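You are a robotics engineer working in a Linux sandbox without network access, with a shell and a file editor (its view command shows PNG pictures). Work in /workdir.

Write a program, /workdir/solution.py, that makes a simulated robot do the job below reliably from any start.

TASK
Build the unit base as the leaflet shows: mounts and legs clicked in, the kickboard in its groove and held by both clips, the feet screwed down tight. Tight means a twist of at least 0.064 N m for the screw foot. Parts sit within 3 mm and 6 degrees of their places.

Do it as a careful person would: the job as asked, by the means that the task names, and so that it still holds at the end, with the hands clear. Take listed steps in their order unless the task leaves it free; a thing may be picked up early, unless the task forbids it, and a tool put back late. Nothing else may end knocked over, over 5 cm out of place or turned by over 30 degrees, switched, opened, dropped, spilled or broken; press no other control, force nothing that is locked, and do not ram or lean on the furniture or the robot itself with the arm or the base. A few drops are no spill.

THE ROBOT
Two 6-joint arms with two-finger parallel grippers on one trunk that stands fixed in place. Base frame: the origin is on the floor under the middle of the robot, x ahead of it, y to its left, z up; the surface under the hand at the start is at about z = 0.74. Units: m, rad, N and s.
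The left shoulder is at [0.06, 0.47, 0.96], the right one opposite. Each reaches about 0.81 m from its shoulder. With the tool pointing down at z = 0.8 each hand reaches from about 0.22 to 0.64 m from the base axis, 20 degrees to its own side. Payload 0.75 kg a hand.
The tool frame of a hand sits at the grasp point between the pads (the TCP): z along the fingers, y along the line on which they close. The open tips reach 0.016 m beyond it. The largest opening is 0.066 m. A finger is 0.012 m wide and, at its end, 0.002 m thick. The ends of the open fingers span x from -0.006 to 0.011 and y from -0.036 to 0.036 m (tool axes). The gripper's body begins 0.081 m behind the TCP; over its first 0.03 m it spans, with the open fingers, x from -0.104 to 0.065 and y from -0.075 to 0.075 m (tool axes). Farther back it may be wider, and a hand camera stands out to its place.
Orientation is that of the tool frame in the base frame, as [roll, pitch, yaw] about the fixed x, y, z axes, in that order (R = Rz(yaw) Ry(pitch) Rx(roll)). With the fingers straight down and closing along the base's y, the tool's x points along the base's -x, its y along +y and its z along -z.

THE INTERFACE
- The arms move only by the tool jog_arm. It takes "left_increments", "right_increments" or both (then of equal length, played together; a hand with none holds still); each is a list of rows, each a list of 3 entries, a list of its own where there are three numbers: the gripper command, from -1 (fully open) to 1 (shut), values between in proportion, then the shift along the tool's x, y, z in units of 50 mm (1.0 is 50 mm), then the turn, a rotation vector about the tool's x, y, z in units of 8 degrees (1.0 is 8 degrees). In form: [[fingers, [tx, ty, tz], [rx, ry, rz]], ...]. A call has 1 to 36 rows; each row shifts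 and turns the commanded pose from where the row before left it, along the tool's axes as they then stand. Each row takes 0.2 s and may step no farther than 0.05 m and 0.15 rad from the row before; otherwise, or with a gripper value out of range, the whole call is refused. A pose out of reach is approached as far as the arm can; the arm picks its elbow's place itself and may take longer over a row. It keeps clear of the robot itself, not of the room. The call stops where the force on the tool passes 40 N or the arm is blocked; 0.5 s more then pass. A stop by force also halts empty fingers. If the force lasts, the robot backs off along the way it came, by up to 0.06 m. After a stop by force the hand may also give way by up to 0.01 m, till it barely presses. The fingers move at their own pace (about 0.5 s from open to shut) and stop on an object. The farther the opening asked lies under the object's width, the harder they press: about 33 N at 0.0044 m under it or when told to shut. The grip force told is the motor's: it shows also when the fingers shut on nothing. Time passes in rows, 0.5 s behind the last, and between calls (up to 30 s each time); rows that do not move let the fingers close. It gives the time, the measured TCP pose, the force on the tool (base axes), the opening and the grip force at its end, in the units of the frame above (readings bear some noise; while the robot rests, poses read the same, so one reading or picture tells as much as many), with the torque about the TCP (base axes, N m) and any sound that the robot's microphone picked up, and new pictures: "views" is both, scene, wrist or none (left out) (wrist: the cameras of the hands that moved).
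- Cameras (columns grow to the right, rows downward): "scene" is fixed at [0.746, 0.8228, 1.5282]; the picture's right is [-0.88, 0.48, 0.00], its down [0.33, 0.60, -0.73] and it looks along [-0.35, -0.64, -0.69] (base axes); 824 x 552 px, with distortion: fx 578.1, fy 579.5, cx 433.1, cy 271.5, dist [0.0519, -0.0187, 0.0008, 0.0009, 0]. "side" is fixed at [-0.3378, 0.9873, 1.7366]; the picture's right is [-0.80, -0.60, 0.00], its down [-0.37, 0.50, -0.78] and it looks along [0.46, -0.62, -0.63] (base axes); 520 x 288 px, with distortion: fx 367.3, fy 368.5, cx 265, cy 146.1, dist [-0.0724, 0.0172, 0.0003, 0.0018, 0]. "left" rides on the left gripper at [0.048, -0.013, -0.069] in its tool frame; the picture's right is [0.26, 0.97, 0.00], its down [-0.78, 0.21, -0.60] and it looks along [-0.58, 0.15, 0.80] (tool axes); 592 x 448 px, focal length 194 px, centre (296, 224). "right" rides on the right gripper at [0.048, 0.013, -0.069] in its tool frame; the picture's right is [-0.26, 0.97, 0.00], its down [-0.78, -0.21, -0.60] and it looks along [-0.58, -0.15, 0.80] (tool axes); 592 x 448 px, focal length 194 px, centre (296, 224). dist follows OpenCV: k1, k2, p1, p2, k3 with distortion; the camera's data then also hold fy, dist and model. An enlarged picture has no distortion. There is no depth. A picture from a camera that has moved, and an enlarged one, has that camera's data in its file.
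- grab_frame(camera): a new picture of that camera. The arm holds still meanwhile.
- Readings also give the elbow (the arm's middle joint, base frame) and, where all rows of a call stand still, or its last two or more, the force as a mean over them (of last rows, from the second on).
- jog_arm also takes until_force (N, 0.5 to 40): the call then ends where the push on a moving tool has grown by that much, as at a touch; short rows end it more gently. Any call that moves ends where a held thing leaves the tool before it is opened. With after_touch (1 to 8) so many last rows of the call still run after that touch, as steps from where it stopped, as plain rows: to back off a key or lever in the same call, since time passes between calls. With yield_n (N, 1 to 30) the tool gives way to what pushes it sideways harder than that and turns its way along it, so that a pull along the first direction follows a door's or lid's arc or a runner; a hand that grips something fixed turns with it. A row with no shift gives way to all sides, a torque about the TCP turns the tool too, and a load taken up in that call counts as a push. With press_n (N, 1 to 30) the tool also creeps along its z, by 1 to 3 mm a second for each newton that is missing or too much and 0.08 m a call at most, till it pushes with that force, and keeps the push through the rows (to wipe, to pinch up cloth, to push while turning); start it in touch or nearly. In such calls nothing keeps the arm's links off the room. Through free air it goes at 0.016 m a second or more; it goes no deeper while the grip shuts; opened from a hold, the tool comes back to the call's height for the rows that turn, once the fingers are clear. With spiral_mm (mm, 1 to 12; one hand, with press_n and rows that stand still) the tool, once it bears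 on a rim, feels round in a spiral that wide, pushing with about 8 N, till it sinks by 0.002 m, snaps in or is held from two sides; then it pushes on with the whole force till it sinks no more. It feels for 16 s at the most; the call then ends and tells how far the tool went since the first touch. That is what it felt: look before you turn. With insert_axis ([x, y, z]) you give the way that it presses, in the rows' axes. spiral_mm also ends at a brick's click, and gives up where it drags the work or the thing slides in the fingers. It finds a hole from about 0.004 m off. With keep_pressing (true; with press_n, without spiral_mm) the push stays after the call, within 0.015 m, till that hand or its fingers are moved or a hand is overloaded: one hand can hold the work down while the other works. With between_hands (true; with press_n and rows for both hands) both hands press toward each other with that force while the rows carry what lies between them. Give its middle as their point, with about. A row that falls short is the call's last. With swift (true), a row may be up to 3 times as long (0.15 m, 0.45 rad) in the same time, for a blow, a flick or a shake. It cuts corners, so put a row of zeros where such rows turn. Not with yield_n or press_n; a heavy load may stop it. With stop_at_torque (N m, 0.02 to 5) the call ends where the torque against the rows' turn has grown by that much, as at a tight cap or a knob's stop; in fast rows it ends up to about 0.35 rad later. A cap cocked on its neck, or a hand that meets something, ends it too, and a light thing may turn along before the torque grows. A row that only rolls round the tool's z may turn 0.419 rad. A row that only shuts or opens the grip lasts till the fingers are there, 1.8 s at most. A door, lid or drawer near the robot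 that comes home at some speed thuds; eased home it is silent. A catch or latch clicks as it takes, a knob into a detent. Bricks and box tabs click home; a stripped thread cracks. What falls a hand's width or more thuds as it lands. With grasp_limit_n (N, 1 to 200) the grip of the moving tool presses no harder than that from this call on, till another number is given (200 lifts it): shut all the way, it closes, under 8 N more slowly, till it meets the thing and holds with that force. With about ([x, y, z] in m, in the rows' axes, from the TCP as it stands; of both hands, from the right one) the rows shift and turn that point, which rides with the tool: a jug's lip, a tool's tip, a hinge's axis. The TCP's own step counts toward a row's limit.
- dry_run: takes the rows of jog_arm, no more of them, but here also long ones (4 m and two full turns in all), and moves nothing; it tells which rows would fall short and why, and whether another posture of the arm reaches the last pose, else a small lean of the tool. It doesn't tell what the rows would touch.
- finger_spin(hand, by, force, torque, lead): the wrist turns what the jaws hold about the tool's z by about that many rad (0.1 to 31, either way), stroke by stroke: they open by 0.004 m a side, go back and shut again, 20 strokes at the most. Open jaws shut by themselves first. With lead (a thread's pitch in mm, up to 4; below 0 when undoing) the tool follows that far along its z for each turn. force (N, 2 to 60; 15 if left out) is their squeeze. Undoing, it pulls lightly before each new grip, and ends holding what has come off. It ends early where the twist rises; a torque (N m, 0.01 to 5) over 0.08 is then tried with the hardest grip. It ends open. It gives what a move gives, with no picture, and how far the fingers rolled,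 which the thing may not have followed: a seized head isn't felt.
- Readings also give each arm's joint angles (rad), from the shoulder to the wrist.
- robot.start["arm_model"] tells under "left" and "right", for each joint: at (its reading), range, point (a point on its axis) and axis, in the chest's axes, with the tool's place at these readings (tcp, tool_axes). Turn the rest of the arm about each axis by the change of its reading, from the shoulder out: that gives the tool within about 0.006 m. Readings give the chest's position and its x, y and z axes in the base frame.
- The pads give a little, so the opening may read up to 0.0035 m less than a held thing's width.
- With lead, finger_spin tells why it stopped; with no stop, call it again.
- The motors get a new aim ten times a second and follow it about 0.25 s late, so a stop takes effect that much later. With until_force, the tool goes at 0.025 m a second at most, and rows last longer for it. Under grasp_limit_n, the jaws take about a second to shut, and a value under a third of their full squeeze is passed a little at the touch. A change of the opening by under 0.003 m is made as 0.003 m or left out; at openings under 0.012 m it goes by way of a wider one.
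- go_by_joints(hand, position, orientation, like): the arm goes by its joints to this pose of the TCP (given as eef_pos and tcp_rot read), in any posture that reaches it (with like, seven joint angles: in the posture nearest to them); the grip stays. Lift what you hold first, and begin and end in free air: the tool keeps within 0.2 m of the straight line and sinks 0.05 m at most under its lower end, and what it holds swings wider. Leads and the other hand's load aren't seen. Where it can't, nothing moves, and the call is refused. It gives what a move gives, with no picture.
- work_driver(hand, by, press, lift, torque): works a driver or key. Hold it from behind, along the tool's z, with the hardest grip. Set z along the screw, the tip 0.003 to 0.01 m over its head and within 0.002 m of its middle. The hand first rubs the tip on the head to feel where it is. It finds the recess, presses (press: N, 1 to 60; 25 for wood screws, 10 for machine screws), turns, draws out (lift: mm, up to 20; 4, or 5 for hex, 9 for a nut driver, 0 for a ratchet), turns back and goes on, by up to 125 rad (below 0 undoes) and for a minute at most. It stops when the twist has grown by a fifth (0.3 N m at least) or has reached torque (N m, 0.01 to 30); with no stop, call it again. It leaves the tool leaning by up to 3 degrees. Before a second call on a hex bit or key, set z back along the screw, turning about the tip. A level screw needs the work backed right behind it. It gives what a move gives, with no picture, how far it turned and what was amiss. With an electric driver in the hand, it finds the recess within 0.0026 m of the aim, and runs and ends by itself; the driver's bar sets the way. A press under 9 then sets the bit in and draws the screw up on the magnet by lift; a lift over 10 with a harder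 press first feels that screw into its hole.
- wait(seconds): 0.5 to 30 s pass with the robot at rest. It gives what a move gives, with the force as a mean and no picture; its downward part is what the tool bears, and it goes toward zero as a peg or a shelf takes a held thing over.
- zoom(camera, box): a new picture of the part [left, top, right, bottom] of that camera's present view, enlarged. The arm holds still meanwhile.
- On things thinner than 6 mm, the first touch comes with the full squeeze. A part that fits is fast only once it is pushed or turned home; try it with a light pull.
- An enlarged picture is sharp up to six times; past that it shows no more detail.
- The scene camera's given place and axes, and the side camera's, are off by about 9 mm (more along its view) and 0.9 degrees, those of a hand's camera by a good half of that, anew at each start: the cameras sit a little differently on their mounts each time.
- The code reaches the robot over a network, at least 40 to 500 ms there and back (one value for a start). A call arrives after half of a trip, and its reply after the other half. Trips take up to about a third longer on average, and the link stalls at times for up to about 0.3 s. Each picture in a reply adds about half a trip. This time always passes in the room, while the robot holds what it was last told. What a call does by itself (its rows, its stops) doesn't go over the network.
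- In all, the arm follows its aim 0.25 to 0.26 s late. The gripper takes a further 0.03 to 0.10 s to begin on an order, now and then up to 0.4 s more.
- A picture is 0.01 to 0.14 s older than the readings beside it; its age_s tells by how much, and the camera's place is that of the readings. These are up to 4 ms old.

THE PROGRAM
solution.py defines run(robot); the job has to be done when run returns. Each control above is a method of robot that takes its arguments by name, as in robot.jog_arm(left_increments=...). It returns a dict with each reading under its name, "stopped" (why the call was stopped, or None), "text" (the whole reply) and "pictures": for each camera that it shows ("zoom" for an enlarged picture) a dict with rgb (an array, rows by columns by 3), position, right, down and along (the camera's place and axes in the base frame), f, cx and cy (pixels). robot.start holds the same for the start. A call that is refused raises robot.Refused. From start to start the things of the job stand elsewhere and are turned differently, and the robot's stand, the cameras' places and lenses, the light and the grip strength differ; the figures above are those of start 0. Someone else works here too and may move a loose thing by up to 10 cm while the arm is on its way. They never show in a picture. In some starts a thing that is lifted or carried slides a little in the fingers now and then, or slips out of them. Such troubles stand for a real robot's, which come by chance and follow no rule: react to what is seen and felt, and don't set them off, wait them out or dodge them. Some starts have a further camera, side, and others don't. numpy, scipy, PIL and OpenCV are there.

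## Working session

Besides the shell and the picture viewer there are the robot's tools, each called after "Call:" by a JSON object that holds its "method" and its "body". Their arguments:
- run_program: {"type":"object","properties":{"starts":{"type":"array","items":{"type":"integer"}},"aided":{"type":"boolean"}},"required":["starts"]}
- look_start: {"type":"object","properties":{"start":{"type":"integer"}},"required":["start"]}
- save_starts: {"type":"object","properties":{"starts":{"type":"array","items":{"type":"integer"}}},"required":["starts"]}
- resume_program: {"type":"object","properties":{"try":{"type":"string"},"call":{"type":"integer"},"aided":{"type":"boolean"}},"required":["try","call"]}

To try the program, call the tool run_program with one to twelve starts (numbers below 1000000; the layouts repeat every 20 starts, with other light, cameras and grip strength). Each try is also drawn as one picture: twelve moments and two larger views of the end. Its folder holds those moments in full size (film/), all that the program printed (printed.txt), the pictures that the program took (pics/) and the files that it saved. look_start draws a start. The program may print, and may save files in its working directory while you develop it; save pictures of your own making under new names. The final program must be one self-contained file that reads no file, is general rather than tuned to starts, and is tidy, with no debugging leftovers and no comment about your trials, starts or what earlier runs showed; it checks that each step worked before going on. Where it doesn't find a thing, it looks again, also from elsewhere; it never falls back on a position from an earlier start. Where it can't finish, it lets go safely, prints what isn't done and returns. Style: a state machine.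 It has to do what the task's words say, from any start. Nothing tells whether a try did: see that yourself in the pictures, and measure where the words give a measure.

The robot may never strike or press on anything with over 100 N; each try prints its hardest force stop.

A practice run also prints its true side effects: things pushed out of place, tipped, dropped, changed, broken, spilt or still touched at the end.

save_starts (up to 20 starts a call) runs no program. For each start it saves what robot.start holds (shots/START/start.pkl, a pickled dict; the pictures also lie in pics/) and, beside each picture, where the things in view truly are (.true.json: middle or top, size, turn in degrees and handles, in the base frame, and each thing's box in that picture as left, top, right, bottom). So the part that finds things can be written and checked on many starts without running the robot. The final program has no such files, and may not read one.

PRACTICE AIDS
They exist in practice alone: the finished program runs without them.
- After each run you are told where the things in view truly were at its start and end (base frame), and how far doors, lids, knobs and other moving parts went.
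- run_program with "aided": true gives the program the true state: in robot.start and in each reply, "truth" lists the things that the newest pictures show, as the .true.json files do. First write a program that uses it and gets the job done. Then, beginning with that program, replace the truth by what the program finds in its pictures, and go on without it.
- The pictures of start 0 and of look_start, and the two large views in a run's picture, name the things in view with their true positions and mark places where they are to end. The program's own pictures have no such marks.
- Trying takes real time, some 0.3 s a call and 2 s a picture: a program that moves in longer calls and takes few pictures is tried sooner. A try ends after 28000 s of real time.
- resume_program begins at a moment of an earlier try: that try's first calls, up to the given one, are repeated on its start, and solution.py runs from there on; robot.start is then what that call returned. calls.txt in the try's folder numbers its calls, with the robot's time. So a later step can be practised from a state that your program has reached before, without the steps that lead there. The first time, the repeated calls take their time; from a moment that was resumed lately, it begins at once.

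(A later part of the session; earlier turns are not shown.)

View /workdir/v/a.png

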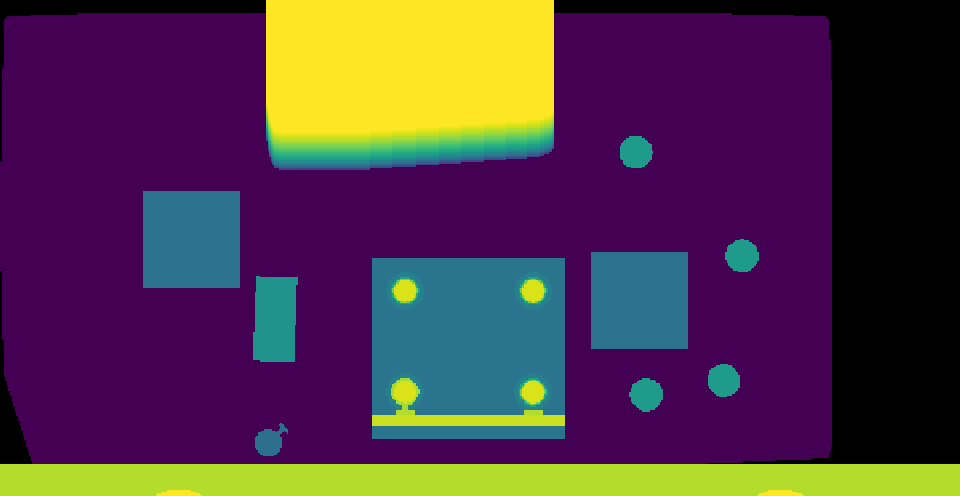

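```bash
cd /workdir; ls; wc -l src/*.py; ls runs 2>/dev/null | tail; cat solution.py | head -20
```

```text
__pycache__
build.py
dev
ex.py
ex2.py
kin.py
lay.py
mont.py
old
pics
plot.py
prog.py
runs
shots
sil.py
solution.py
src
st
start0
tst.py
v
vis.py
   104 src/a_head.py
   119 src/b_parts.py
   271 src/c_arm.py
   122 src/d_space.py
   378 src/e_view.py
   206 src/f_find.py
   301 src/g_plan.py
   206 src/h_robot.py
   624 src/k_builder.py
  2331 total
038_start206
038_start210
038_start212
038_start217
039_start202
039_start210
039_start213
039_start214
039_start218
039_start219
import sys; sys.path.insert(0,'/workdir')
from dev.wrap import run
```

```bash
cd /workdir; cat src/g_plan.py
```

```text
# ------------------------------------------------------------------------------------ planning

TURNS = rz(np.arange(36) * np.pi / 18)
LEANS = np.array([0] + [sign * lean for lean in (10, 20, 30, 40, 50, 60, 75, 90, 110, 130)
                        for sign in (1, -1)])
HOVER = 0.02
LIFT = at(z=0.045)
STROKE = np.linspace(-2.7, 2.7, 39)
KICKBOARD_LEAN = at(y=-0.004) @ rx(0.15) @ at(y=0.008)


@dataclass(eq=False)
class Move:
    """One pick and put. It ends in a seat, or else at a free place for a new grasp."""
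    arm: Arm
    part: Part
    held: np.ndarray  # the part's pose in the tool frame
    width: float      # of the part between the jaws
    opening: float    # of the jaws as they come around it
    goal: np.ndarray  # the part's pose at the end, in the floor board's frame
    seat: Seat
    origin: np.ndarray = None  # the tool's pose where it took the part
    failures: int = 0
    landings: list = field(default_factory=list)  # where it has come down on the seat's rim
    drift: np.ndarray = 0.0  # how far it tends to stray from its aim on the way down

    @property
    def troubled(self):
        """Whether looking again has not helped, so that the move has to go on by feel."""
        return self.failures > 1


class Grips:
    """The ways to take a kind of part: tool poses in the part's frame, up to its own symmetry.

    A leg that is taken from the side sits more safely deep in the jaws, where there is room.
    nipping: a leg may also be nipped by one end with the very fingertips, which reach farther.
    """

    def __init__(self, kind, nipping=False):
        turns = ([0] if kind.round else [0, 180] if kind is KICKBOARD
                 else [side + skew for side in (90, 270) for skew in (0, -15, 15, -30, 30)])
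        rows = [(turn, lean, height, width, 0) for height, width, steepest in kind.holds
                for lean in LEANS[abs(LEANS) <= steepest] for turn in turns]
        if kind is LEG:
            rows += [(*row[:4], 0.004) for row in rows if abs(row[1]) >= 40]
        if kind is LEG and nipping:
            rows += lattice((0, 2.5, 5, 7.5), (-100, -90, -80, 80, 90, 100), (0.01, 0.075),
                            [0.032], [-0.006]).tolist()
        turn, lean, height, self.widths, depth = np.array(rows, float).T
        self.kind, self.openings = kind, self.widths + np.where(depth < 0, 0.005, JAW_ROOM)
        self.tools = (rz(np.radians(turn)) @ at(z=height) @ ry(np.radians(180 - lean))
                      @ at(*-PAD) @ at(z=depth))
        self.penalty = (0.15 * (height != height[0]) + 0.3 * np.sin(2 * np.radians(turn)) ** 2
                        + 5 * (depth < 0) - 0.15 * (depth > 0))

    def rate(self, arms, space, pose, hover):
        """For each arm and grip, the least cost of holding the part at a pose, and the tool there.

        hover: a displacement of the part that has to be in reach as well.
        """
        tools = pose @ TURNS[:None if self.kind.round else 1, None] @ self.tools
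        costs = np.zeros((len(arms),) + tools.shape[:2])
        for arm, cost in zip(arms, costs):
            q = arm.joints_for(tools)
            cost += (0.6 * arm.strain(q) + 0.6 * arm.strain(arm.joints_for(hover @ tools))
                     + 0.5 * (1 + tools[..., 2, 2]) + 2 * tools[..., 2, 1] ** 2)
            cost[tools[..., 2, 2] > -0.4] = np.inf
            for opening in set(self.openings):
                check = np.isfinite(cost) & (self.openings == opening)
                cost[check] += space.crowding(arm, q[check], opening)
        return costs.min(1), tools[costs.argmin(1), np.arange(len(self.tools))]

    def rate_resting(self, arms, space, pose):
        return self.rate(arms, space, pose, LIFT)

    def rate_seat(self, arms, space, pose):
        """As rate, for pressing the part into a seat, which is surer with an upright tool."""
        lean = pose @ KICKBOARD_LEAN @ inv(pose) if self.kind is KICKBOARD else np.eye(4)
        costs, tools = self.rate(arms, space, pose, at(z=self.kind.entry + HOVER) @ lean)
        return costs + 3.5 * (1 + tools[..., 2, 2]) + 0.2 * (tools[..., 2, 0] > 0.05), tools


def free_places(work, space):
    """A few roomy places on the table, well apart and as near to both arms as may be."""
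    room = CELL * ndimage.distance_transform_edt(work.table & (space.heights < TABLE + 0.002))
    points = lattice(np.arange(0.24, 0.62, 0.01), np.arange(-0.45, 0.45, 0.01), [TABLE])
    points = points[look_up(room, points) > 0.05]
    worth = 3 * np.minimum(look_up(room, points), 0.08) - norm(points - (0.35, 0, TABLE), axis=1)
    chosen = []
    for point in points[np.argsort(-worth)]:
        if all(norm(point - other) > 0.09 for other in chosen):
            chosen.append(point)
    return [at(*point) for point in chosen[:6]]


def stations(work, kind, space, in_hand=False):
    """Free poses in which a part can be set down for a new grasp, upright or on its side.

    The kickboard could not be taken up from its side, and is stood free only if it has to be.
    """
    if kind is KICKBOARD and not in_hand:
        return []
    table = free_places(work, space)
    small = lattice((-0.09, -0.045, 0, 0.045, 0.09), (-0.055, 0.01, 0.08))
    poses = [where @ kind.resting(0, yaw) for yaw in np.arange(1 if kind.round else 4) * np.pi / 2
             for where in [*work.floor @ at(*small.T), *table]]
    poses += [where @ kind.resting(tilt, yaw) for tilt in kind.tilts if 80 < tilt < 120
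              and kind.round for where in [*work.floor @ at(y=[-0.035, 0.05]), *table]
              for yaw in np.arange(12) * np.pi / 6]
    corners = place(np.array(poses), kind.corners)
    corners[..., 2] = corners[..., 2].min(1, keepdims=True)
    return [pose for pose, gap in zip(poses, space.gap(corners, 25)) if gap > -0.004]


def rate_taking(work, grips, part):
    """For each arm and grip, the cost of picking a part up, and the tool's pose for it.

    After setbacks the costs are varied, so that the same thing is not tried over and over.
    """
    costs, tools = grips.rate_resting(work.arms, work.space(without=[part]), part.pose)
    costs += 0.4 * np.clip(work.setbacks - 1, 0, 3) * work.random.random(costs.shape)
    return costs + grips.penalty, tools


def cheapest_move(work, grips, takes, puts):
    """The best move from some (part, costs, tools) to some (seat, costs, tools), or None."""
    totals = np.array([[take[1] + put[1] for put in puts] for take in takes])
    if not np.isfinite(totals).any():
        return None
    which, end, side, grip = np.unravel_index(totals.argmin(), totals.shape)
    (part, _, take_tools), (seat, _, put_tools) = takes[which], puts[end]
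    held = inv(take_tools[side, grip]) @ part.pose
    return Move(work.arms[side], part, held, grips.widths[grip], grips.openings[grip],
                inv(work.floor) @ put_tools[side, grip] @ held, seat)


def plan_move(work, parts, seats):
    """The first move on the cheapest way of one of the parts into one of the seats, or None.

    A part goes first if it would be hard to get at once these seats are filled.
    """
    grips, arms = Grips(parts[0].kind, work.nipping), work.arms
    space = work.space(without=parts if len(parts) == 1 else ())
    takes = [(part, *rate_taking(work, grips, part)) for part in parts]
    puts = [(seat, *grips.rate_seat(arms, space, work.seat_pose(seat))) for seat in seats]
    onward = np.min([costs for _, costs, _ in puts], 0)
    hardest = max((costs + onward).min() for _, costs, _ in takes)
    places = stations(work, grips.kind, space) if hardest > 1.2 else []
    if places:
        rests, tools = zip(*(grips.rate_resting(arms, space, pose) for pose in places))
        rests = np.array(rests) + 0.5 * grips.penalty
        for _ in range(3):
            costs = rests + 1.0 + (rests + onward).min((1, 2), keepdims=True)
            onward = np.minimum(onward, costs.min(0))
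        puts += zip(itertools.repeat(None), costs, tools)
    later = Space(work.space(without=parts).heights,
                  [solid for seat in seats for solid in solids_of(seat.kind, work.seat_pose(seat))])
    takes = [(part, costs - min(grips.rate_resting(arms, later, part.pose)[0].min(), 8), tools)
             for part, costs, tools in takes]
    return cheapest_move(work, grips, takes, puts)


def plan_aside(work, part):
    """A move that puts a part out of the way, somewhere else on the table; or None."""
    grips, space = Grips(part.kind), work.space(without=[part])
    puts = [(None, *grips.rate_resting(work.arms, space, pose))
            for pose in stations(work, part.kind, space)
            if norm(spot(pose) - spot(part.pose)) > 0.15 and not work.is_on_floor(pose)]
    puts = [(seat, costs + costs.min(), tools) for seat, costs, tools in puts]
    return cheapest_move(work, grips, [(part, *rate_taking(work, grips, part))], puts)


def plan_put(work, move, seats):
    """Gives the part in hand a new goal: a seat, else a free place, else where it came from."""
    grips, space, arms = Grips(move.part.kind), work.space(), [move.arm]
    grips.tools, grips.openings = inv(move.held)[None], np.array([move.opening])
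    options = [(0, seat, grips.rate_seat(arms, space, work.seat_pose(seat))) for seat in seats]
    options += [(5, None, grips.rate_resting(arms, space, pose))
                for pose in stations(work, grips.kind, space, in_hand=True)]
    lowest = place(np.array([move.part.pose, move.origin @ move.held]), grips.kind.corners).min(1)
    back = at(z=lowest[0, 2] - lowest[1, 2]) @ move.origin
    options += [(20, None, (np.zeros((1, 1)), back[None, None]))]
    _, move.seat, (_, tools) = min(options, key=lambda option: option[0] + option[2][0].item())
    move.goal, move.landings = inv(work.floor) @ tools[0, 0] @ move.held, []


def plan_hold(work, seats, shift=np.zeros(3)):
    """The best way to take hold of the part in one of some seats, and to keep it over a shift."""
    options = []
    for seat in seats:
        grips, pose = Grips(seat.kind), work.floor @ (seat.local if seat.done else seat.seen)
        costs, tools = grips.rate(work.arms, work.space(without=[seat]), pose, at(*shift) @ LIFT)
        costs += grips.penalty + 2 * (1 + tools[..., 2, 2])
        side, grip = np.unravel_index(costs.argmin(), costs.shape)
        lever = spot(pose) - spot(work.floor)
        swing = 8 * abs(np.cross(lever, unit(shift))[2]) - 3 * lever @ unit(shift)
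        options.append((costs.min() + swing,
                        Move(work.arms[side], Part(seat.kind, pose), inv(tools[side, grip]) @ pose,
                             grips.widths[grip], grips.openings[grip], seat.local, seat)))
    cost, move = min(options, key=lambda option: option[0], default=(np.inf, None))
    return move if np.isfinite(cost) else None


def likeliest_mouth(play, landings):
    """Where a seat's mouth most likely is, now that some places were found to be rim."""
    places = play * lattice(*[np.linspace(-5, 5, 31)] * 2, [0])

    def opens_at(points):
        return np.exp(-(norm((points[..., None, :] - places)[..., :2], axis=-1) / play) ** 4)

    belief = np.exp(-norm(places, axis=1) / 0.0005)
    for landing in landings:
        belief *= 1 - 0.85 * opens_at(landing)
    return places[(opens_at(places) @ belief).argmax()]


def drawn_back(tool, distance):
    """A tool pose raised as steeply as a part between the open jaws allows."""
    return at(*distance * unit(Z - tool[2, 1] * tool[:3, 1])) @ tool


def screwing_posture(arm, foot):
    """The posture at the start of a stroke: the tool's axis on that of an upright foot."""
    tool = arm.facing(spot(foot) + (FOOT.holds[0][0] + PAD[2]) * Z)
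    return np.r_[arm.joints_for(tool)[:5], STROKE[0]]


def plan_screwing(work, seat):
    """The arm that can turn the foot in a seat, or None."""
    def strain(arm):
        return arm.strain(screwing_posture(arm, at(z=0.02) @ work.floor @ seat.local))
    arm = min(work.arms, key=strain)
    return arm if np.isfinite(strain(arm)) else None


def clear_shifts(work, stride):
    """The shifts over which the floor board stays on the table and touches nothing."""
    shifts = stride * lattice(np.arange(-0.18 // stride, 0.061 / stride),
                              np.arange(-0.14 // stride, 0.141 / stride), [0])
    loose = Space(work.ground, [solid for part in work.parts
                                for solid in solids_of(part.kind, part.pose)])
    cells = CELL * (np.stack(np.indices((181, 181)), -1) - 90)
    stamp = np.float32((abs(cells @ work.floor[:2, :2]) < FLOOR_HALF + 0.008).all(-1))
    overlap = cv2.filter2D(np.float32(loose.heights > TABLE + 0.002), -1, stamp)
    swept = look_up(overlap, spot(work.floor) + shifts[:, None] * np.linspace(0, 1, 30)[:, None])
    holes = place(work.floor, np.pad(HOLES, ((0, 0), (0, 1)))) + shifts[:, None]
    borne = look_up(ndimage.binary_erosion(work.table, iterations=5), holes).all(1)
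    nearest = 0.33 if work.open_seats()[0].kind is FOOT else 0.35
    return shifts[borne & (np.diff(swept, axis=1) < 0.5).all(1)
                  & (work.floor[0, 3] + shifts[:, 0] > nearest)]


def plan_shift(work):
    """A clear shift of the floor board that brings its open seats within easy reach, or None.

    The kickboard creeps along its groove when the board is dragged, so the board is put right
    for the feet before it goes in.
    """
    kind, shifts = work.open_seats()[0].kind, np.vstack([np.zeros(3), clear_shifts(work, 0.005)])
    easy, bearable = (0.6, 0.02) if kind.snaps else (0.548, 0.005 if kind is KICKBOARD else 0.022)
    beyond = 0.0
    for seat in work.seats:
        if seat.kind in (KICKBOARD, FOOT) and not seat.done:
            points = spot(work.seat_pose(seat), -0.02 * Y * (seat.kind is KICKBOARD)) + shifts
            reach = np.min([norm((points - arm.shoulder)[:, :2], axis=1) for arm in work.arms], 0)
            beyond = np.hypot(beyond, np.maximum(reach - (easy if seat.kind is FOOT else 0.6), 0))
    best = (beyond + 0.03 * norm(shifts, axis=1)).argmin()
    gain = beyond[0] - beyond[best]
    return shifts[best] if beyond[0] > bearable and gain > (0.02 if kind.snaps else 0.004) else None


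def plan_drag(work, shift):
    """A hold on a bare mount or leg and the first stretch of a shift of the board, or None."""
    if shift is None:
        return None
    tops = {tuple(seat.local[:2, 3]): seat for seat in work.seats if seat.filled}
    shift = shift / np.ceil(norm(shift) / 0.07)
    move = plan_hold(work, [seat for seat in tops.values() if seat.done and seat.kind.snaps], shift)
    return move and (move, shift)


def clearances(work, parts):
    """The changes after which one of some parts could be picked up, the most useful first.

    Each is a shift of the floor board and None, or None and a loose part that has to go.
    """
    grips, options = Grips(parts[0].kind, work.nipping), []
    changes = [(shift, None) for shift in clear_shifts(work, 0.02) if shift.any()]
    changes += [(None, other) for other in work.parts if other not in parts
                and min(norm(spot(other.pose) - spot(part.pose)) for part in parts) < 0.25]
    for shift, other in changes:
        trial = copy.copy(work)
        trial.parts = [part for part in work.parts if part is not other]
        trial.floor = work.floor if other else at(*shift) @ work.floor
        cost = min(rate_taking(trial, grips, part)[0].min() for part in parts)
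        options.append((cost + (0.8 if other else 5 * norm(shift)), shift, other))
    return [option[1:] for option in sorted(options, key=lambda option: option[0])
            if np.isfinite(option[0])]
```

```bash
cd /workdir; cat src/k_builder.py
```

```text
# ------------------------------------------------------------------------- the state machine

MOST_TROUBLES, MOST_STEPS = 30, 1200
SEEN_BEFORE = (0.008, 0.008, 0.005, 0.15, 0.15, 0.3)
SEEN_CLOSELY = (0.003, 0.003, 0.001, 0.01, 0.01, 0.03)
IN_THE_JAWS = (0.003, 0.0008, 0.003, 0.015, 0.08, 0.02)
BETWEEN_FLAT_PADS = (0.0005, 0.0004, 0.005, 0.003, 0.08, 0.008)
IN_ITS_SEAT = (0.003, 0.003, 0.005, 0.03, 0.03, 0.1)
ON_ITS_LEG = (0.002, 0.002, 0.003, 0.01, 0.01, 0.01)
SLIPS = ([(drop, 0) for drop in (0, 0.007, 0.014)]
         + [(0, sign * turn) for turn in (0.2, 0.45, 0.7, 0.9) for sign in (1, -1)])
TAB_TRIALS = [at(y=y) @ rz(turn) for y in (-0.0015, 0.0005) for turn in (0.0, 0.04, -0.04)]


def floor_is_sure(fit, matched=200):
    return fit.matched >= matched and fit.share >= (0.75 if fit.matched > 130 else 0.9)


def bears_twist(twists):
    """Whether the last twists have risen well over the earlier ones, which were friction alone."""
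    friction = np.median(twists[:-5] or twists[:1])
    return twists[-1] > friction + 0.22 or np.mean(twists[-5:]) > friction + 0.125


class Builder(Workplace):
    """Each state is a method that does one step, checks it, and returns the next state."""

    def __init__(self, robot):
        super().__init__(robot)
        self.first_views = []
        self.move = None   # the pick and put that is under way
        self.pending = []  # the filled seats that are being worked on or have to be looked at
        self.doubt = None  # the place around which parts may have moved
        self.drag = None   # the hold and the shift with which the floor board is to be dragged
        self.hindered = False  # whether things were moved to get at the next part
        self.troubles = self.steps = 0

    def step(self, state):
        """Runs one state and gives the next; after trouble, that is the recovery."""
        self.steps += 1
        try:
            return state()
        except Exception as trouble:  # whatever it was, the hand must be made safe
            print(f'{state.__name__}: {trouble}')
            self.troubles, self.setbacks = self.troubles + 1, self.setbacks + 1
            return self.recover if self.troubles < MOST_TROUBLES + 4 else None

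    def is_spent(self):
        return self.troubles >= MOST_TROUBLES or self.steps >= MOST_STEPS

    # Getting to know the place

    def make_ready(self):
        """Parks both arms and gets to know their joints."""
        self.floor = None
        for arm in self.arms:
            self.park(arm)
            arm.measure_play()
        return self.find_floor

    def find_floor(self):
        """Looks for the floor board, first in the middle of the table and then all over it."""
        for reach in (0.2, 0.35, 0.8):
            targets = TABLE_POINTS[norm(TABLE_POINTS[:, :2] - (0.43, 0), axis=1) < reach]
            for arm in (arm for arm in self.arms if not arm.load):
                for view in self.views(arm, targets, 3):
                    if self.spot_floor(view):
                        return self.choose if self.first_views else self.calibrate
        raise Trouble('the floor board is not to be seen')

    def spot_floor(self, view):
        """Whether a view shows the floor board, where it was or anywhere else."""
        before = self.floor
        for anywhere in ([True] if before is None else [False, True]):
            if anywhere:
                self.floor = find_floor(view, before).pose
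            fit = self.fit_floor([view], (12, 7, 4, 3), FREE)
            if floor_is_sure(fit, 90 if self.first_views else 200):
                self.floor = levelled(fit.pose)
                return True
        self.floor = before
        return False

    def calibrate(self):
        """Views the floor board from many postures to learn where hands and cameras truly are."""
        sightings = []
        for arm in self.arms:
            first = len(sightings)
            for view in self.views(arm, place(self.floor, FLOOR_EDGES.points), 13, least=0.6):
                fit = fit_floor_widely(view, [self.floor])
                if not floor_is_sure(fit):
                    fit = find_floor(view, self.floor)
                if floor_is_sure(fit):
                    sightings.append((view, view.to_camera @ fit.pose, fit.doubt))
                    self.floor, misses = calibrate(self.arms, sightings, self.floor)
            if len(sightings) - first < 8:
                raise Trouble('too few clear views of the floor board')
        if np.percentile(misses, 85) > 2.5:
            raise Trouble('the views of the floor board disagree')
        self.first_views = [view for view, *_ in sightings]
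        for view in self.first_views:
            view.update()
        for arm in self.arms:
            learn_colours(arm, [view for view in self.first_views if view.arm is arm], self.floor)
        return self.survey

    def survey(self):
        """Looks anew at the parts around a place in doubt, or else all over for missing ones."""
        centre, radius = (spot(self.floor), 2.0) if self.doubt is None else (self.doubt, 0.17)

        def near(points):
            return norm(points[..., :2] - centre[:2], axis=-1) < radius

        targets, views, self.doubt = TABLE_POINTS[near(TABLE_POINTS)], [], None
        for arm in self.arms[::-1]:
            own = targets[targets[:, 1] * arm.sign > -0.1]
            if len(own) > 0.4 * len(targets):
                views += self.views(arm, own, 10 if radius > 1 else 5)
        filled = carve(views, self.floor)
        if self.table is None:
            self.table = find_table(filled)
            self.ground = Space(np.maximum(bare_ground(), find_leaflet(filled, self.table)),
                                find_holders(self.first_views + views, filled, self.table)).heights
        if radius < 1:
            self.parts = [part for part in self.parts if not near(spot(part.pose))]
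        found = find_parts(views, filled, self.table & near(GRID) & (self.ground < 0.8),
                           self.space(parts=False).heights, self.things(), self.missing())
        self.parts += found
        self.ground = Space(self.ground, [
            place(part.pose, KICKBOARD_STAND) for part in found if part.kind is KICKBOARD
            and tilt_of(part.pose) < 0.2 and not self.is_on_floor(part.pose)]).heights
        if self.missing() and (found or radius < 1):
            return self.survey
        return self.search_seats if self.missing() else self.choose

    def search_seats(self):
        """Looks for a missing part in the seats that are taken to be empty."""
        kind = self.missing()[0]
        for seat in self.empty_seats(kind):
            if self.look_at(seat).share > 0.8:
                seat.filled, self.pending = True, [seat]
                return self.check
        raise Trouble(f'a {kind.name} is not to be seen')

    def missing(self):
        """The kinds of the parts that are neither seated nor known to lie somewhere."""
        kinds = [seat.kind for seat in self.seats if not seat.filled]
        for part in self.parts:
            kinds.remove(part.kind)
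        return kinds

    # Deciding

    def choose(self):
        """Decides what to do next."""
        seats = self.open_seats()
        if self.is_spent():
            return self.finish
        if self.move:
            kind = self.move.part.kind
            hopeful = self.move.failures < (4 if kind is KICKBOARD else 2)
            plan_put(self, self.move, self.empty_seats(kind) if hopeful else [])
            return self.carry
        if self.pending:
            return self.check
        if self.doubt is not None or self.table is None:
            return self.survey
        if not seats:
            return self.finish
        kind = seats[0].kind
        for seat in seats:
            if seat.filled and (kind is not FOOT or plan_screwing(self, seat)):
                self.pending = [seat]
                return self.tighten if kind is FOOT else self.regrip
        staged = [part for part in self.parts if self.is_on_floor(part.pose)]
        self.drag = not staged and not self.hindered and plan_drag(self, plan_shift(self))
        if self.drag:
            return self.drag_floor
        if not self.empty_seats(kind):
            raise Trouble('a foot is out of reach')
        for parts in (staged, self.parts):
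            parts = [part for part in parts if part.kind is kind]
            self.move = parts and plan_move(self, parts, self.empty_seats(kind))
            if self.move:
                return self.examine
        return self.make_room if parts else self.survey

    def make_room(self):
        """Finds out what keeps the hands from the next part: the floor board or a loose part."""
        self.hindered, kind = True, self.open_seats()[0].kind
        parts = [part for part in self.parts if part.kind is kind]
        for shift, other in clearances(self, parts)[:12]:
            self.drag, self.move = plan_drag(self, shift), other and plan_aside(self, other)
            if self.drag or self.move:
                return self.drag_floor if self.drag else self.examine
        self.nipping = not self.nipping
        if not self.nipping:
            self.doubt = spot(parts[0].pose)
            raise Trouble(f'there is no way to take a {kind.name} to its seat')
        return self.choose

    # Picking and putting

    def examine(self):
        """Looks closely at the chosen part, and plans again from what is seen."""
        part = self.move.part
        kind, self.doubt = part.kind, spot(part.pose)
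        views = self.close_views(self.move.arm, kind, part.pose, part)
        fit = self.fit_loose(part, views)
        if fit.share < 0.65:
            raise Trouble(f'the {kind.name} is not where it was')
        part.pose, self.doubt, seats = fit.pose, None, self.empty_seats(kind)
        self.move = plan_move(self, [part], seats) if seats else plan_aside(self, part)
        if not self.move:
            raise Trouble(f'the {kind.name} is out of reach')
        return self.pick

    def fit_loose(self, part, views):
        """Fits a loose part where it was, either end first, or else rolled a little way."""
        kind, best = part.kind, Fit(part.pose)
        others, support = self.things(without=[part]), self.space(parts=False).heights
        for roll in (0, 0.009, -0.009):
            pose = at(*roll * unit(np.cross(Z, part.pose[:3, 2]))) @ part.pose
            fits = [fit_resting(kind, guess, views, others, support, SEEN_BEFORE)
                    for guess in [pose] + [pose @ kind.flip] * (kind.bulk > 0)]
            best = max(best, *fits, key=lambda fit: merit(kind, fit))
            if best.share > 0.8:
                break
        return best

    def approach(self, move):
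        """Brings the open jaws over a part, and finds the part once more from there."""
        arm, part = move.arm, move.part
        self.travel(arm, arm.joints_for(drawn_back(part.pose @ inv(move.held), 0.045)))
        arm.set_jaws(move.opening)
        view = self.close_up(arm, place(part.pose, part.kind.corners))
        fit = fit_part(part.kind, part.pose, [view], self.things(without=[part, move.seat]),
                       SEEN_CLOSELY, max(part.pose[2, 3], TABLE) if tilt_of(part.pose) < 0.3 else 0)
        if fit.expected > 20 and fit.share < 0.5:
            raise Trouble(f'the {part.kind.name} is not under the hand')
        if part.kind is KICKBOARD:  # its ends are out of sight from here
            fit.pose = fit.pose @ at(x=-spot(inv(part.pose) @ fit.pose)[0])
        part.pose = fit.pose

    def grasp(self, move):
        """Comes down around a part and shuts the jaws on it."""
        arm, tool = move.arm, move.part.pose @ inv(move.held)
        arm.settle(drawn_back(tool, 0.032), PAD, 0.07 * (move.opening - move.width))
        if arm.reach(tool, 0.004, 0.009) > 0.005:
            raise Trouble(f'the fingers do not get around the {move.part.kind.name}')
        move.held = at(*(tool[:3, :3].T @ arm.miss(tool)) * [1, 0, 1]) @ move.held
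        arm.set_jaws(0)
        if not arm.holds(move.width):
            raise Trouble(f'the {move.part.kind.name} is not between the jaws')
        arm.load, arm.sounds = solids_of(move.part.kind, move.held), []

    def pick(self):
        """Takes the part and lifts it."""
        move = self.move
        self.doubt = spot(move.part.pose)
        self.approach(move)
        self.grasp(move)
        self.parts.remove(move.part)
        self.doubt, move.origin = None, move.arm.tool()
        move.arm.slide(at(z=0.03) @ move.origin)
        return self.carry

    def tool_for(self, offset):
        """The tool pose that puts the held part at its goal, displaced in the goal's own axes."""
        return self.floor @ self.move.goal @ offset @ inv(self.move.held)

    def height(self):
        """How far the held part is above its goal."""
        move = self.move
        return (spot(move.arm.tool() @ move.held) - spot(self.floor @ move.goal))[2]

    def see_held(self):
        """Finds how the part lies in the jaws; tells by how much it has turned there."""
        move, kind = self.move, self.move.part.kind
        if not move.arm.holds(move.width):
            raise Trouble(f'the {kind.name} has left the jaws')
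        view = self.close_up(move.arm, place(move.arm.tool() @ move.held, kind.corners))
        tool, best = move.arm.tool(), Fit(move.held)
        others = [thing for thing in self.things() if thing[0].colour == kind.colour]
        for drop, turn in SLIPS:
            guess = at(z=-drop) @ tool @ at(*PAD) @ ry(turn) @ at(*-PAD) @ move.held
            spread, axes = (BETWEEN_FLAT_PADS, guess) if kind is KICKBOARD else (IN_THE_JAWS, tool)
            fit = fit_part(kind, guess, [view], others, spread, axes=axes)
            best = max(best, fit, key=lambda fit: fit.share)
            if best.share > 0.8:
                break
        if best.share < 0.6:
            if move.troubled:
                return 0.0
            raise Trouble(f'the {kind.name} is not seen in the jaws')
        turned = norm(step_of(inv(tool @ move.held) @ best.pose)[3:5])
        move.held = inv(tool) @ best.pose
        move.arm.load = solids_of(kind, move.held)
        return turned

    def carry(self):
        """Brings the part high over its goal, and looks at it and at what is to take it."""
        arm, seat, kind = self.move.arm, self.move.seat, self.move.part.kind
        tool = at(z=0.03 + (kind.entry if seat else 0.015)) @ self.tool_for(np.eye(4))
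        if seat and kind is not KICKBOARD:
            tool = self.beside(arm, tool, spot(self.seat_pose(seat), kind.entry * Z))
        self.travel(arm, arm.joints_for(tool))
        arm.rest()
        if self.see_held() > 0.15:
            return self.choose
        if not seat:
            self.track_floor([self.view(arm)])
            return self.set_down
        seen = self.track_seat(arm, seat, (kind, arm.tool() @ self.move.held))
        if not seen and not self.move.troubled:
            raise Trouble(f'the seat of the {kind.name} is not where it was')
        return self.slot_in if kind is KICKBOARD else self.insert

    def set_down(self):
        """Stands or lays the part at a free place; after trouble, it is then looked at anew."""
        move = self.move
        clear = 0.036 if move.troubled or move.part.kind is KICKBOARD else 0.006
        move.arm.settle(at(z=clear) @ self.tool_for(np.eye(4)),
                        spot(move.held, move.part.kind.middle), 0.001)
        self.lower(self.floor @ move.goal, np.arange(clear - 0.0067, -0.001, -0.006))
        move.part.pose = at(z=-self.height()) @ move.arm.tool() @ move.held
        self.parts.append(move.part)
        if move.troubled:
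            self.doubt = spot(move.part.pose)
        return self.release

    def lower(self, goal, heights):
        """Lowers the part from one height over a goal to the next, till something holds it up."""
        for height in heights:
            tool = at(z=height) @ goal @ inv(self.move.held)
            self.move.arm.slide(tool, 0.003)
            if self.move.arm.miss(tool, spot(self.move.held))[2] < -0.003:
                break

    def sink(self, goal):
        """Lowers the part to its goal, with a light push where it catches; True if it gets in."""
        move, kind = self.move, self.move.part.kind
        self.lower(goal, [*np.arange(kind.entry - 0.005, kind.halt + 0.002, -0.007), kind.halt])
        before = kind.entry + 0.001
        while kind.caught < self.height() < before - 0.0015:
            before = self.height()
            move.arm.push(-9 * Z)
        move.arm.force = np.zeros(3)
        return self.height() < kind.caught

    def insert(self):
        """Brings the part into its seat; where it lands on the rim, it tries another place."""
        move, kind = self.move, self.move.part.kind
        for _ in range(4 if kind is MOUNT else 1):
            aim = likeliest_mouth(kind.play, move.landings) - move.drift
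            goal = self.floor @ at(*aim) @ move.goal
            hover = at(z=kind.entry + 0.005) @ goal @ inv(move.held)
            move.arm.settle(hover, spot(move.held), 0.0003 + 0.4 * kind.play)
            if self.sink(goal):
                return self.hook_in if kind is CLIP else self.press
            landing = spot(inv(self.floor) @ move.arm.tool() @ move.held) - spot(move.goal)
            move.landings.append(landing)
            move.drift = 0.6 * move.drift + 0.4 * np.clip(landing - aim, -0.002, 0.002) * [1, 1, 0]
            move.arm.slide(at(z=0.008) @ hover)
        if len(move.landings) > (15 if kind is MOUNT else 7):
            raise Trouble(f'the {kind.name} does not go in')
        return self.carry

    def hook_in(self):
        """Guides the tab of a clip that is on its leg along the kickboard and into the rail.

        A clip that is held up is let go where it is: pulled back, it would wedge on the leg.
        """
        move, seat = self.move, self.move.seat
        goal = self.floor @ move.goal @ TAB_TRIALS[seat.tries % len(TAB_TRIALS)]
        self.lower(goal, [height for height in (0.0225, 0.0165) if height < self.height() + 0.004])
        if self.height() < 0.0185:
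            self.lower(self.floor @ move.goal, (0.01, 0.004, -0.001))
        seat.filled, self.pending = True, [seat]
        return self.release

    def slot_in(self):
        """Sets the leaning kickboard on the groove's edge, slides it in and rights it."""
        move, arm = self.move, self.move.arm
        for _ in range(3):
            arm.settle(self.tool_for(at(z=0.014) @ KICKBOARD_LEAN), spot(move.held), 0.001)
            self.lower(self.floor @ move.goal @ KICKBOARD_LEAN, np.arange(0.006, -0.008, -0.002))
            move.held = inv(arm.tool()) @ at(z=0.0043 - self.height()) @ arm.tool() @ move.held
            for offset in (at(z=0.001) @ KICKBOARD_LEAN, at(y=-0.007, z=-0.002) @ KICKBOARD_LEAN,
                           at(y=-0.002, z=-0.002), at(z=-0.003)):
                arm.slide(self.tool_for(offset), 0.0015)
            if self.height() < KICKBOARD.caught:
                return self.true_up
            arm.slide(self.tool_for(at(z=0.025)))
            self.see_held()
        raise Trouble('the kickboard does not go into the groove')

    def true_up(self):
        """Shifts the kickboard along the groove, till its rails are in line with the legs."""
        move, lead = self.move, 0.0
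        for _ in range(7):
            move.arm.slide(self.tool_for(at(x=lead, z=-0.0025)))
            off = spot(inv(self.floor @ move.goal) @ move.arm.tool() @ move.held)[0]
            if abs(off) < 0.0005:
                break
            lead = np.clip(lead - 0.8 * off, -0.012, 0.012)
        move.seat.filled, self.pending = True, [move.seat]
        return self.release

    def press(self):
        """Presses the part home, harder and harder where it has to snap in."""
        move, seat = self.move, self.move.seat
        try:
            for force in (12, 17, 22, 26, 30, 34) if seat.kind.snaps else (8, 10):
                if not move.arm.has_heard('snap'):
                    move.arm.push(-force * Z)
        except Trouble as stop:
            print(f'press: {stop}')
        seat.snapped = seat.snapped or move.arm.has_heard('snap')
        seat.filled, self.pending = True, [seat]
        return self.release

    def release(self):
        """Unloads the arm, opens the jaws and lifts them clear."""
        arm, self.move = self.move.arm, None
        arm.load = []
        arm.let_go()
        arm.slide(drawn_back(arm.tool_at(arm.goal), 0.032))
        return self.choose

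    # Finishing a filled seat

    def check(self):
        """Looks at how the part sits in its seat."""
        seat = self.pending[0]
        kind, fit = seat.kind, self.look_at(seat)
        seat.seen, self.pending = inv(self.floor) @ fit.pose, self.pending[1:]
        off = abs(step_of(inv(seat.local) @ seat.seen))
        seat.filled = (fit.share > (0.8 if kind is KICKBOARD else 0.65)
                       and norm(off[:2]) < 0.012 and norm(off[3:5]) < 0.15)
        if not seat.filled:
            seat.done = seat.snapped = False
            if fit.share > 0.85:
                self.parts.append(Part(kind, fit.pose))
            elif self.doubt is None:
                self.doubt = spot(fit.pose)
            raise Trouble(f'the {kind.name} is not in its seat')
        self.hindered, self.nipping, self.setbacks = False, False, 0
        sits = off[2] < 0.0022 and (kind.round or off[5] < 0.09)
        if kind is KICKBOARD:
            sits = sits and off[0] < min(0.0012 + 0.0003 * seat.tries, 0.002) and off[3] < 0.04
            aim_clips(self.seats, seat.seen)
        if kind is CLIP and not sits:
            self.pending += self.filled_seats(KICKBOARD)
        fast = seat.snapped or not kind.snaps or seat.tries > 1
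        seat.done = sits and fast and kind is not FOOT
        seat.tries = 0 if seat.done or kind is FOOT else seat.tries + 1
        if seat.tries > 6:
            raise Trouble(f'the {kind.name} does not go home')
        return self.choose

    def look_at(self, seat):
        """Fits the part in a seat, from more and more sides till it is clearly seen.

        The kickboard is measured against the floor board's sides in the very same pictures.
        """
        pose, gauged = self.seat_pose(seat), seat.kind is KICKBOARD
        arm = self.active or min(self.arms, key=lambda arm: norm(arm.shoulder - spot(pose)))
        for count in range(1 + gauged, 5):
            views = self.close_views(arm, seat.kind, self.seat_pose(seat), seat, count)
            floor = self.track_floor(views if gauged else [self.view(arm)])
            fit = self.fit_seated(seat, views)
            sure = floor and floor.matched > 60 and (floor.doubt[0, 0] < 0.00062 ** 2 or not gauged)
            if fit.share > 0.8 and (sure or not gauged):
                return fit
        if not sure:
            raise Trouble('the floor board is not where it was')
        return fit

    def fit_seated(self, seat, views):
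        """Fits a part in its seat, or else above it, leaning or upside down."""
        pose, others = self.seat_pose(seat), self.things(without=[seat])
        above = max(pose[2, 3] + seat.kind.entry * (seat.kind is not CLIP), FLOOR_TOP)
        offsets = list(at(z=np.arange(0, seat.kind.entry, 0.007)))
        offsets += {KICKBOARD: [rx(-0.12), at(y=-0.004, z=0.003) @ rx(-0.25), rx(0.12)],
                    LEG: [LEG.flip]}.get(seat.kind, [])
        best = Fit(pose)
        for offset in offsets:
            fit = fit_part(seat.kind, pose @ offset, views, others, IN_ITS_SEAT, above)
            best = max(best, fit, key=lambda fit: fit.share)
            if best.share > 0.88:
                break
        return best

    def regrip(self):
        """Takes hold of a part that is not quite home, and moves it there."""
        seat = self.pending[0]
        self.move = move = plan_hold(self, [seat])
        if not move:
            raise Trouble(f'there is no way to take hold of the {seat.kind.name}')
        self.approach(move)
        self.grasp(move)
        return {KICKBOARD: self.true_up, CLIP: self.hook_in}.get(seat.kind, self.press)

    def tighten(self):
        """Screws a foot down, stroke by stroke, till it bears the twist that makes it tight."""
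        seat, twists = self.pending[0], []
        arm = plan_screwing(self, seat)
        self.travel(arm, screwing_posture(arm, at(z=0.03) @ self.floor @ seat.seen))
        arm.set_jaws(FULL_OPENING)
        self.track_floor([self.view(arm)])
        for _ in range(8):
            left = self.see_foot(arm, seat)
            self.wind_back(arm, self.floor @ seat.seen)
            twists.append(arm.twist())
            if self.stroke(arm, left, twists):
                if self.see_foot(arm, seat) > 0.0028:
                    raise Trouble('the foot jams before it is down')
                seat.done = True
                self.pending = [] if self.open_seats() else self.filled_seats(KICKBOARD)
                arm.slide(at(z=0.025) @ arm.tool_at(arm.goal))
                return self.choose
        raise Trouble('the foot does not come tight')

    def see_foot(self, arm, seat):
        """Finds the foot between the open jaws; tells how far it has yet to go down."""
        pose = self.floor @ seat.local @ at(z=seat.seen[2, 3] - seat.local[2, 3] - 0.001)
        view = self.close_up(arm, place(pose, FOOT.corners))
        fit = fit_part(FOOT, pose, [view], [], ON_ITS_LEG, FLOOR_TOP + FOOT_TIGHT + 0.02)
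        if fit.share < 0.6:
            raise Trouble('the foot is not seen on its leg')
        shift = spot(fit.pose, 0.028 * Z) - spot(pose, 0.028 * Z)
        self.floor = at(*shift[:2]) @ self.floor
        seat.seen = inv(self.floor) @ at(*shift) @ pose
        return seat.seen[2, 3] - FOOT_TIGHT

    @staticmethod
    def wind_back(arm, foot):
        """Turns the open jaws back, centres them on the foot, and starts them forward."""
        start = arm.tool_at(screwing_posture(arm, foot))
        arm.roll(STROKE[0])
        if norm(arm.miss(start, np.zeros(3)) * [1, 1, 0.5]) > 0.0013:
            arm.slide(at(z=0.02) @ arm.tool_at(arm.goal))
            arm.settle(at(z=0.02) @ start, np.zeros(3), 0.0007)
            arm.slide(start)
        arm.roll(STROKE[1])

    @staticmethod
    def stroke(arm, left, twists):
        """Turns the foot, by small steps where it may come down; True once it bears a twist."""
        arm.set_jaws(0, limit=12)
        if not arm.holds(FOOT.holds[0][1]):
            raise Trouble('the foot is not between the jaws')
        sunk = FOOT_PITCH * (STROKE[2:] - STROKE[1]) / 2 / np.pi
        path = arm.joints_for(at(z=-np.minimum(sunk, max(left, 0))) @ arm.tool_at(arm.goal))
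        path[:, 5] = STROKE[2:]
        for piece in np.split(path, np.flatnonzero(sunk[1:] > left - 0.002) + 1):
            arm.follow(piece)
            twists.append(arm.twist())
            if bears_twist(twists):
                break
        arm.set_jaws(FULL_OPENING)
        return bears_twist(twists)

    def drag_floor(self):
        """Drags the floor board by a seated part, to bring the open seats within reach."""
        (move, shift), self.pending = self.drag, self.filled_seats(KICKBOARD)
        arm = move.arm
        self.approach(move)
        self.grasp(move)
        arm.load, start = [], arm.tool()
        arm.force = 10 * unit(shift)
        for tool in straight(start, at(*shift) @ start, 0.015):
            arm.reach(tool, 0.004, 0.02)
        self.floor = at(*(spot(arm.tool(), PAD) - spot(start, PAD)) * [1, 1, 0]) @ self.floor
        arm.trim = np.zeros(6)
        arm.let_go()
        arm.slide(at(z=0.032) @ arm.tool_at(arm.goal))
        return self.find_floor

    # Trouble and the end

    def recover(self):
        """Gets the hand clear after trouble, and notes what has to be looked at again."""
        arm, move = self.active, self.move
        if move:
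            move.failures += 1
            if move.arm.load and not move.arm.holds(move.width):
                self.doubt, move.arm.load = spot(move.arm.tool()), []
                if move.seat and norm((self.doubt - spot(self.seat_pose(move.seat)))[:2]) < 0.03:
                    self.pending = [move.seat]
            if not move.arm.load or self.pending:
                self.move, move.arm.load = None, []
        if arm and arm.load:
            arm.push(np.zeros(3))
        elif arm:
            arm.let_go()
        if arm:
            self.park(arm)
        if self.is_spent():
            return self.finish
        return self.find_floor if self.first_views else self.make_ready

    def finish(self):
        """Sets down what is still held, and parks the arms."""
        if self.move and self.move.arm.load:
            plan_put(self, self.move, [])
            for state in (self.carry, self.set_down, self.release):
                state()
        if self.active:
            self.active.let_go()
            self.park(self.active)
        return None


def run(robot):
    builder = Builder(robot)
    state = builder.make_ready
    while state:
        state = builder.step(state)
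    left = [seat.kind.name for seat in builder.seats if not seat.done]
    print('Not done: ' + ', '.join(left) if left else 'The unit base is built.')
```

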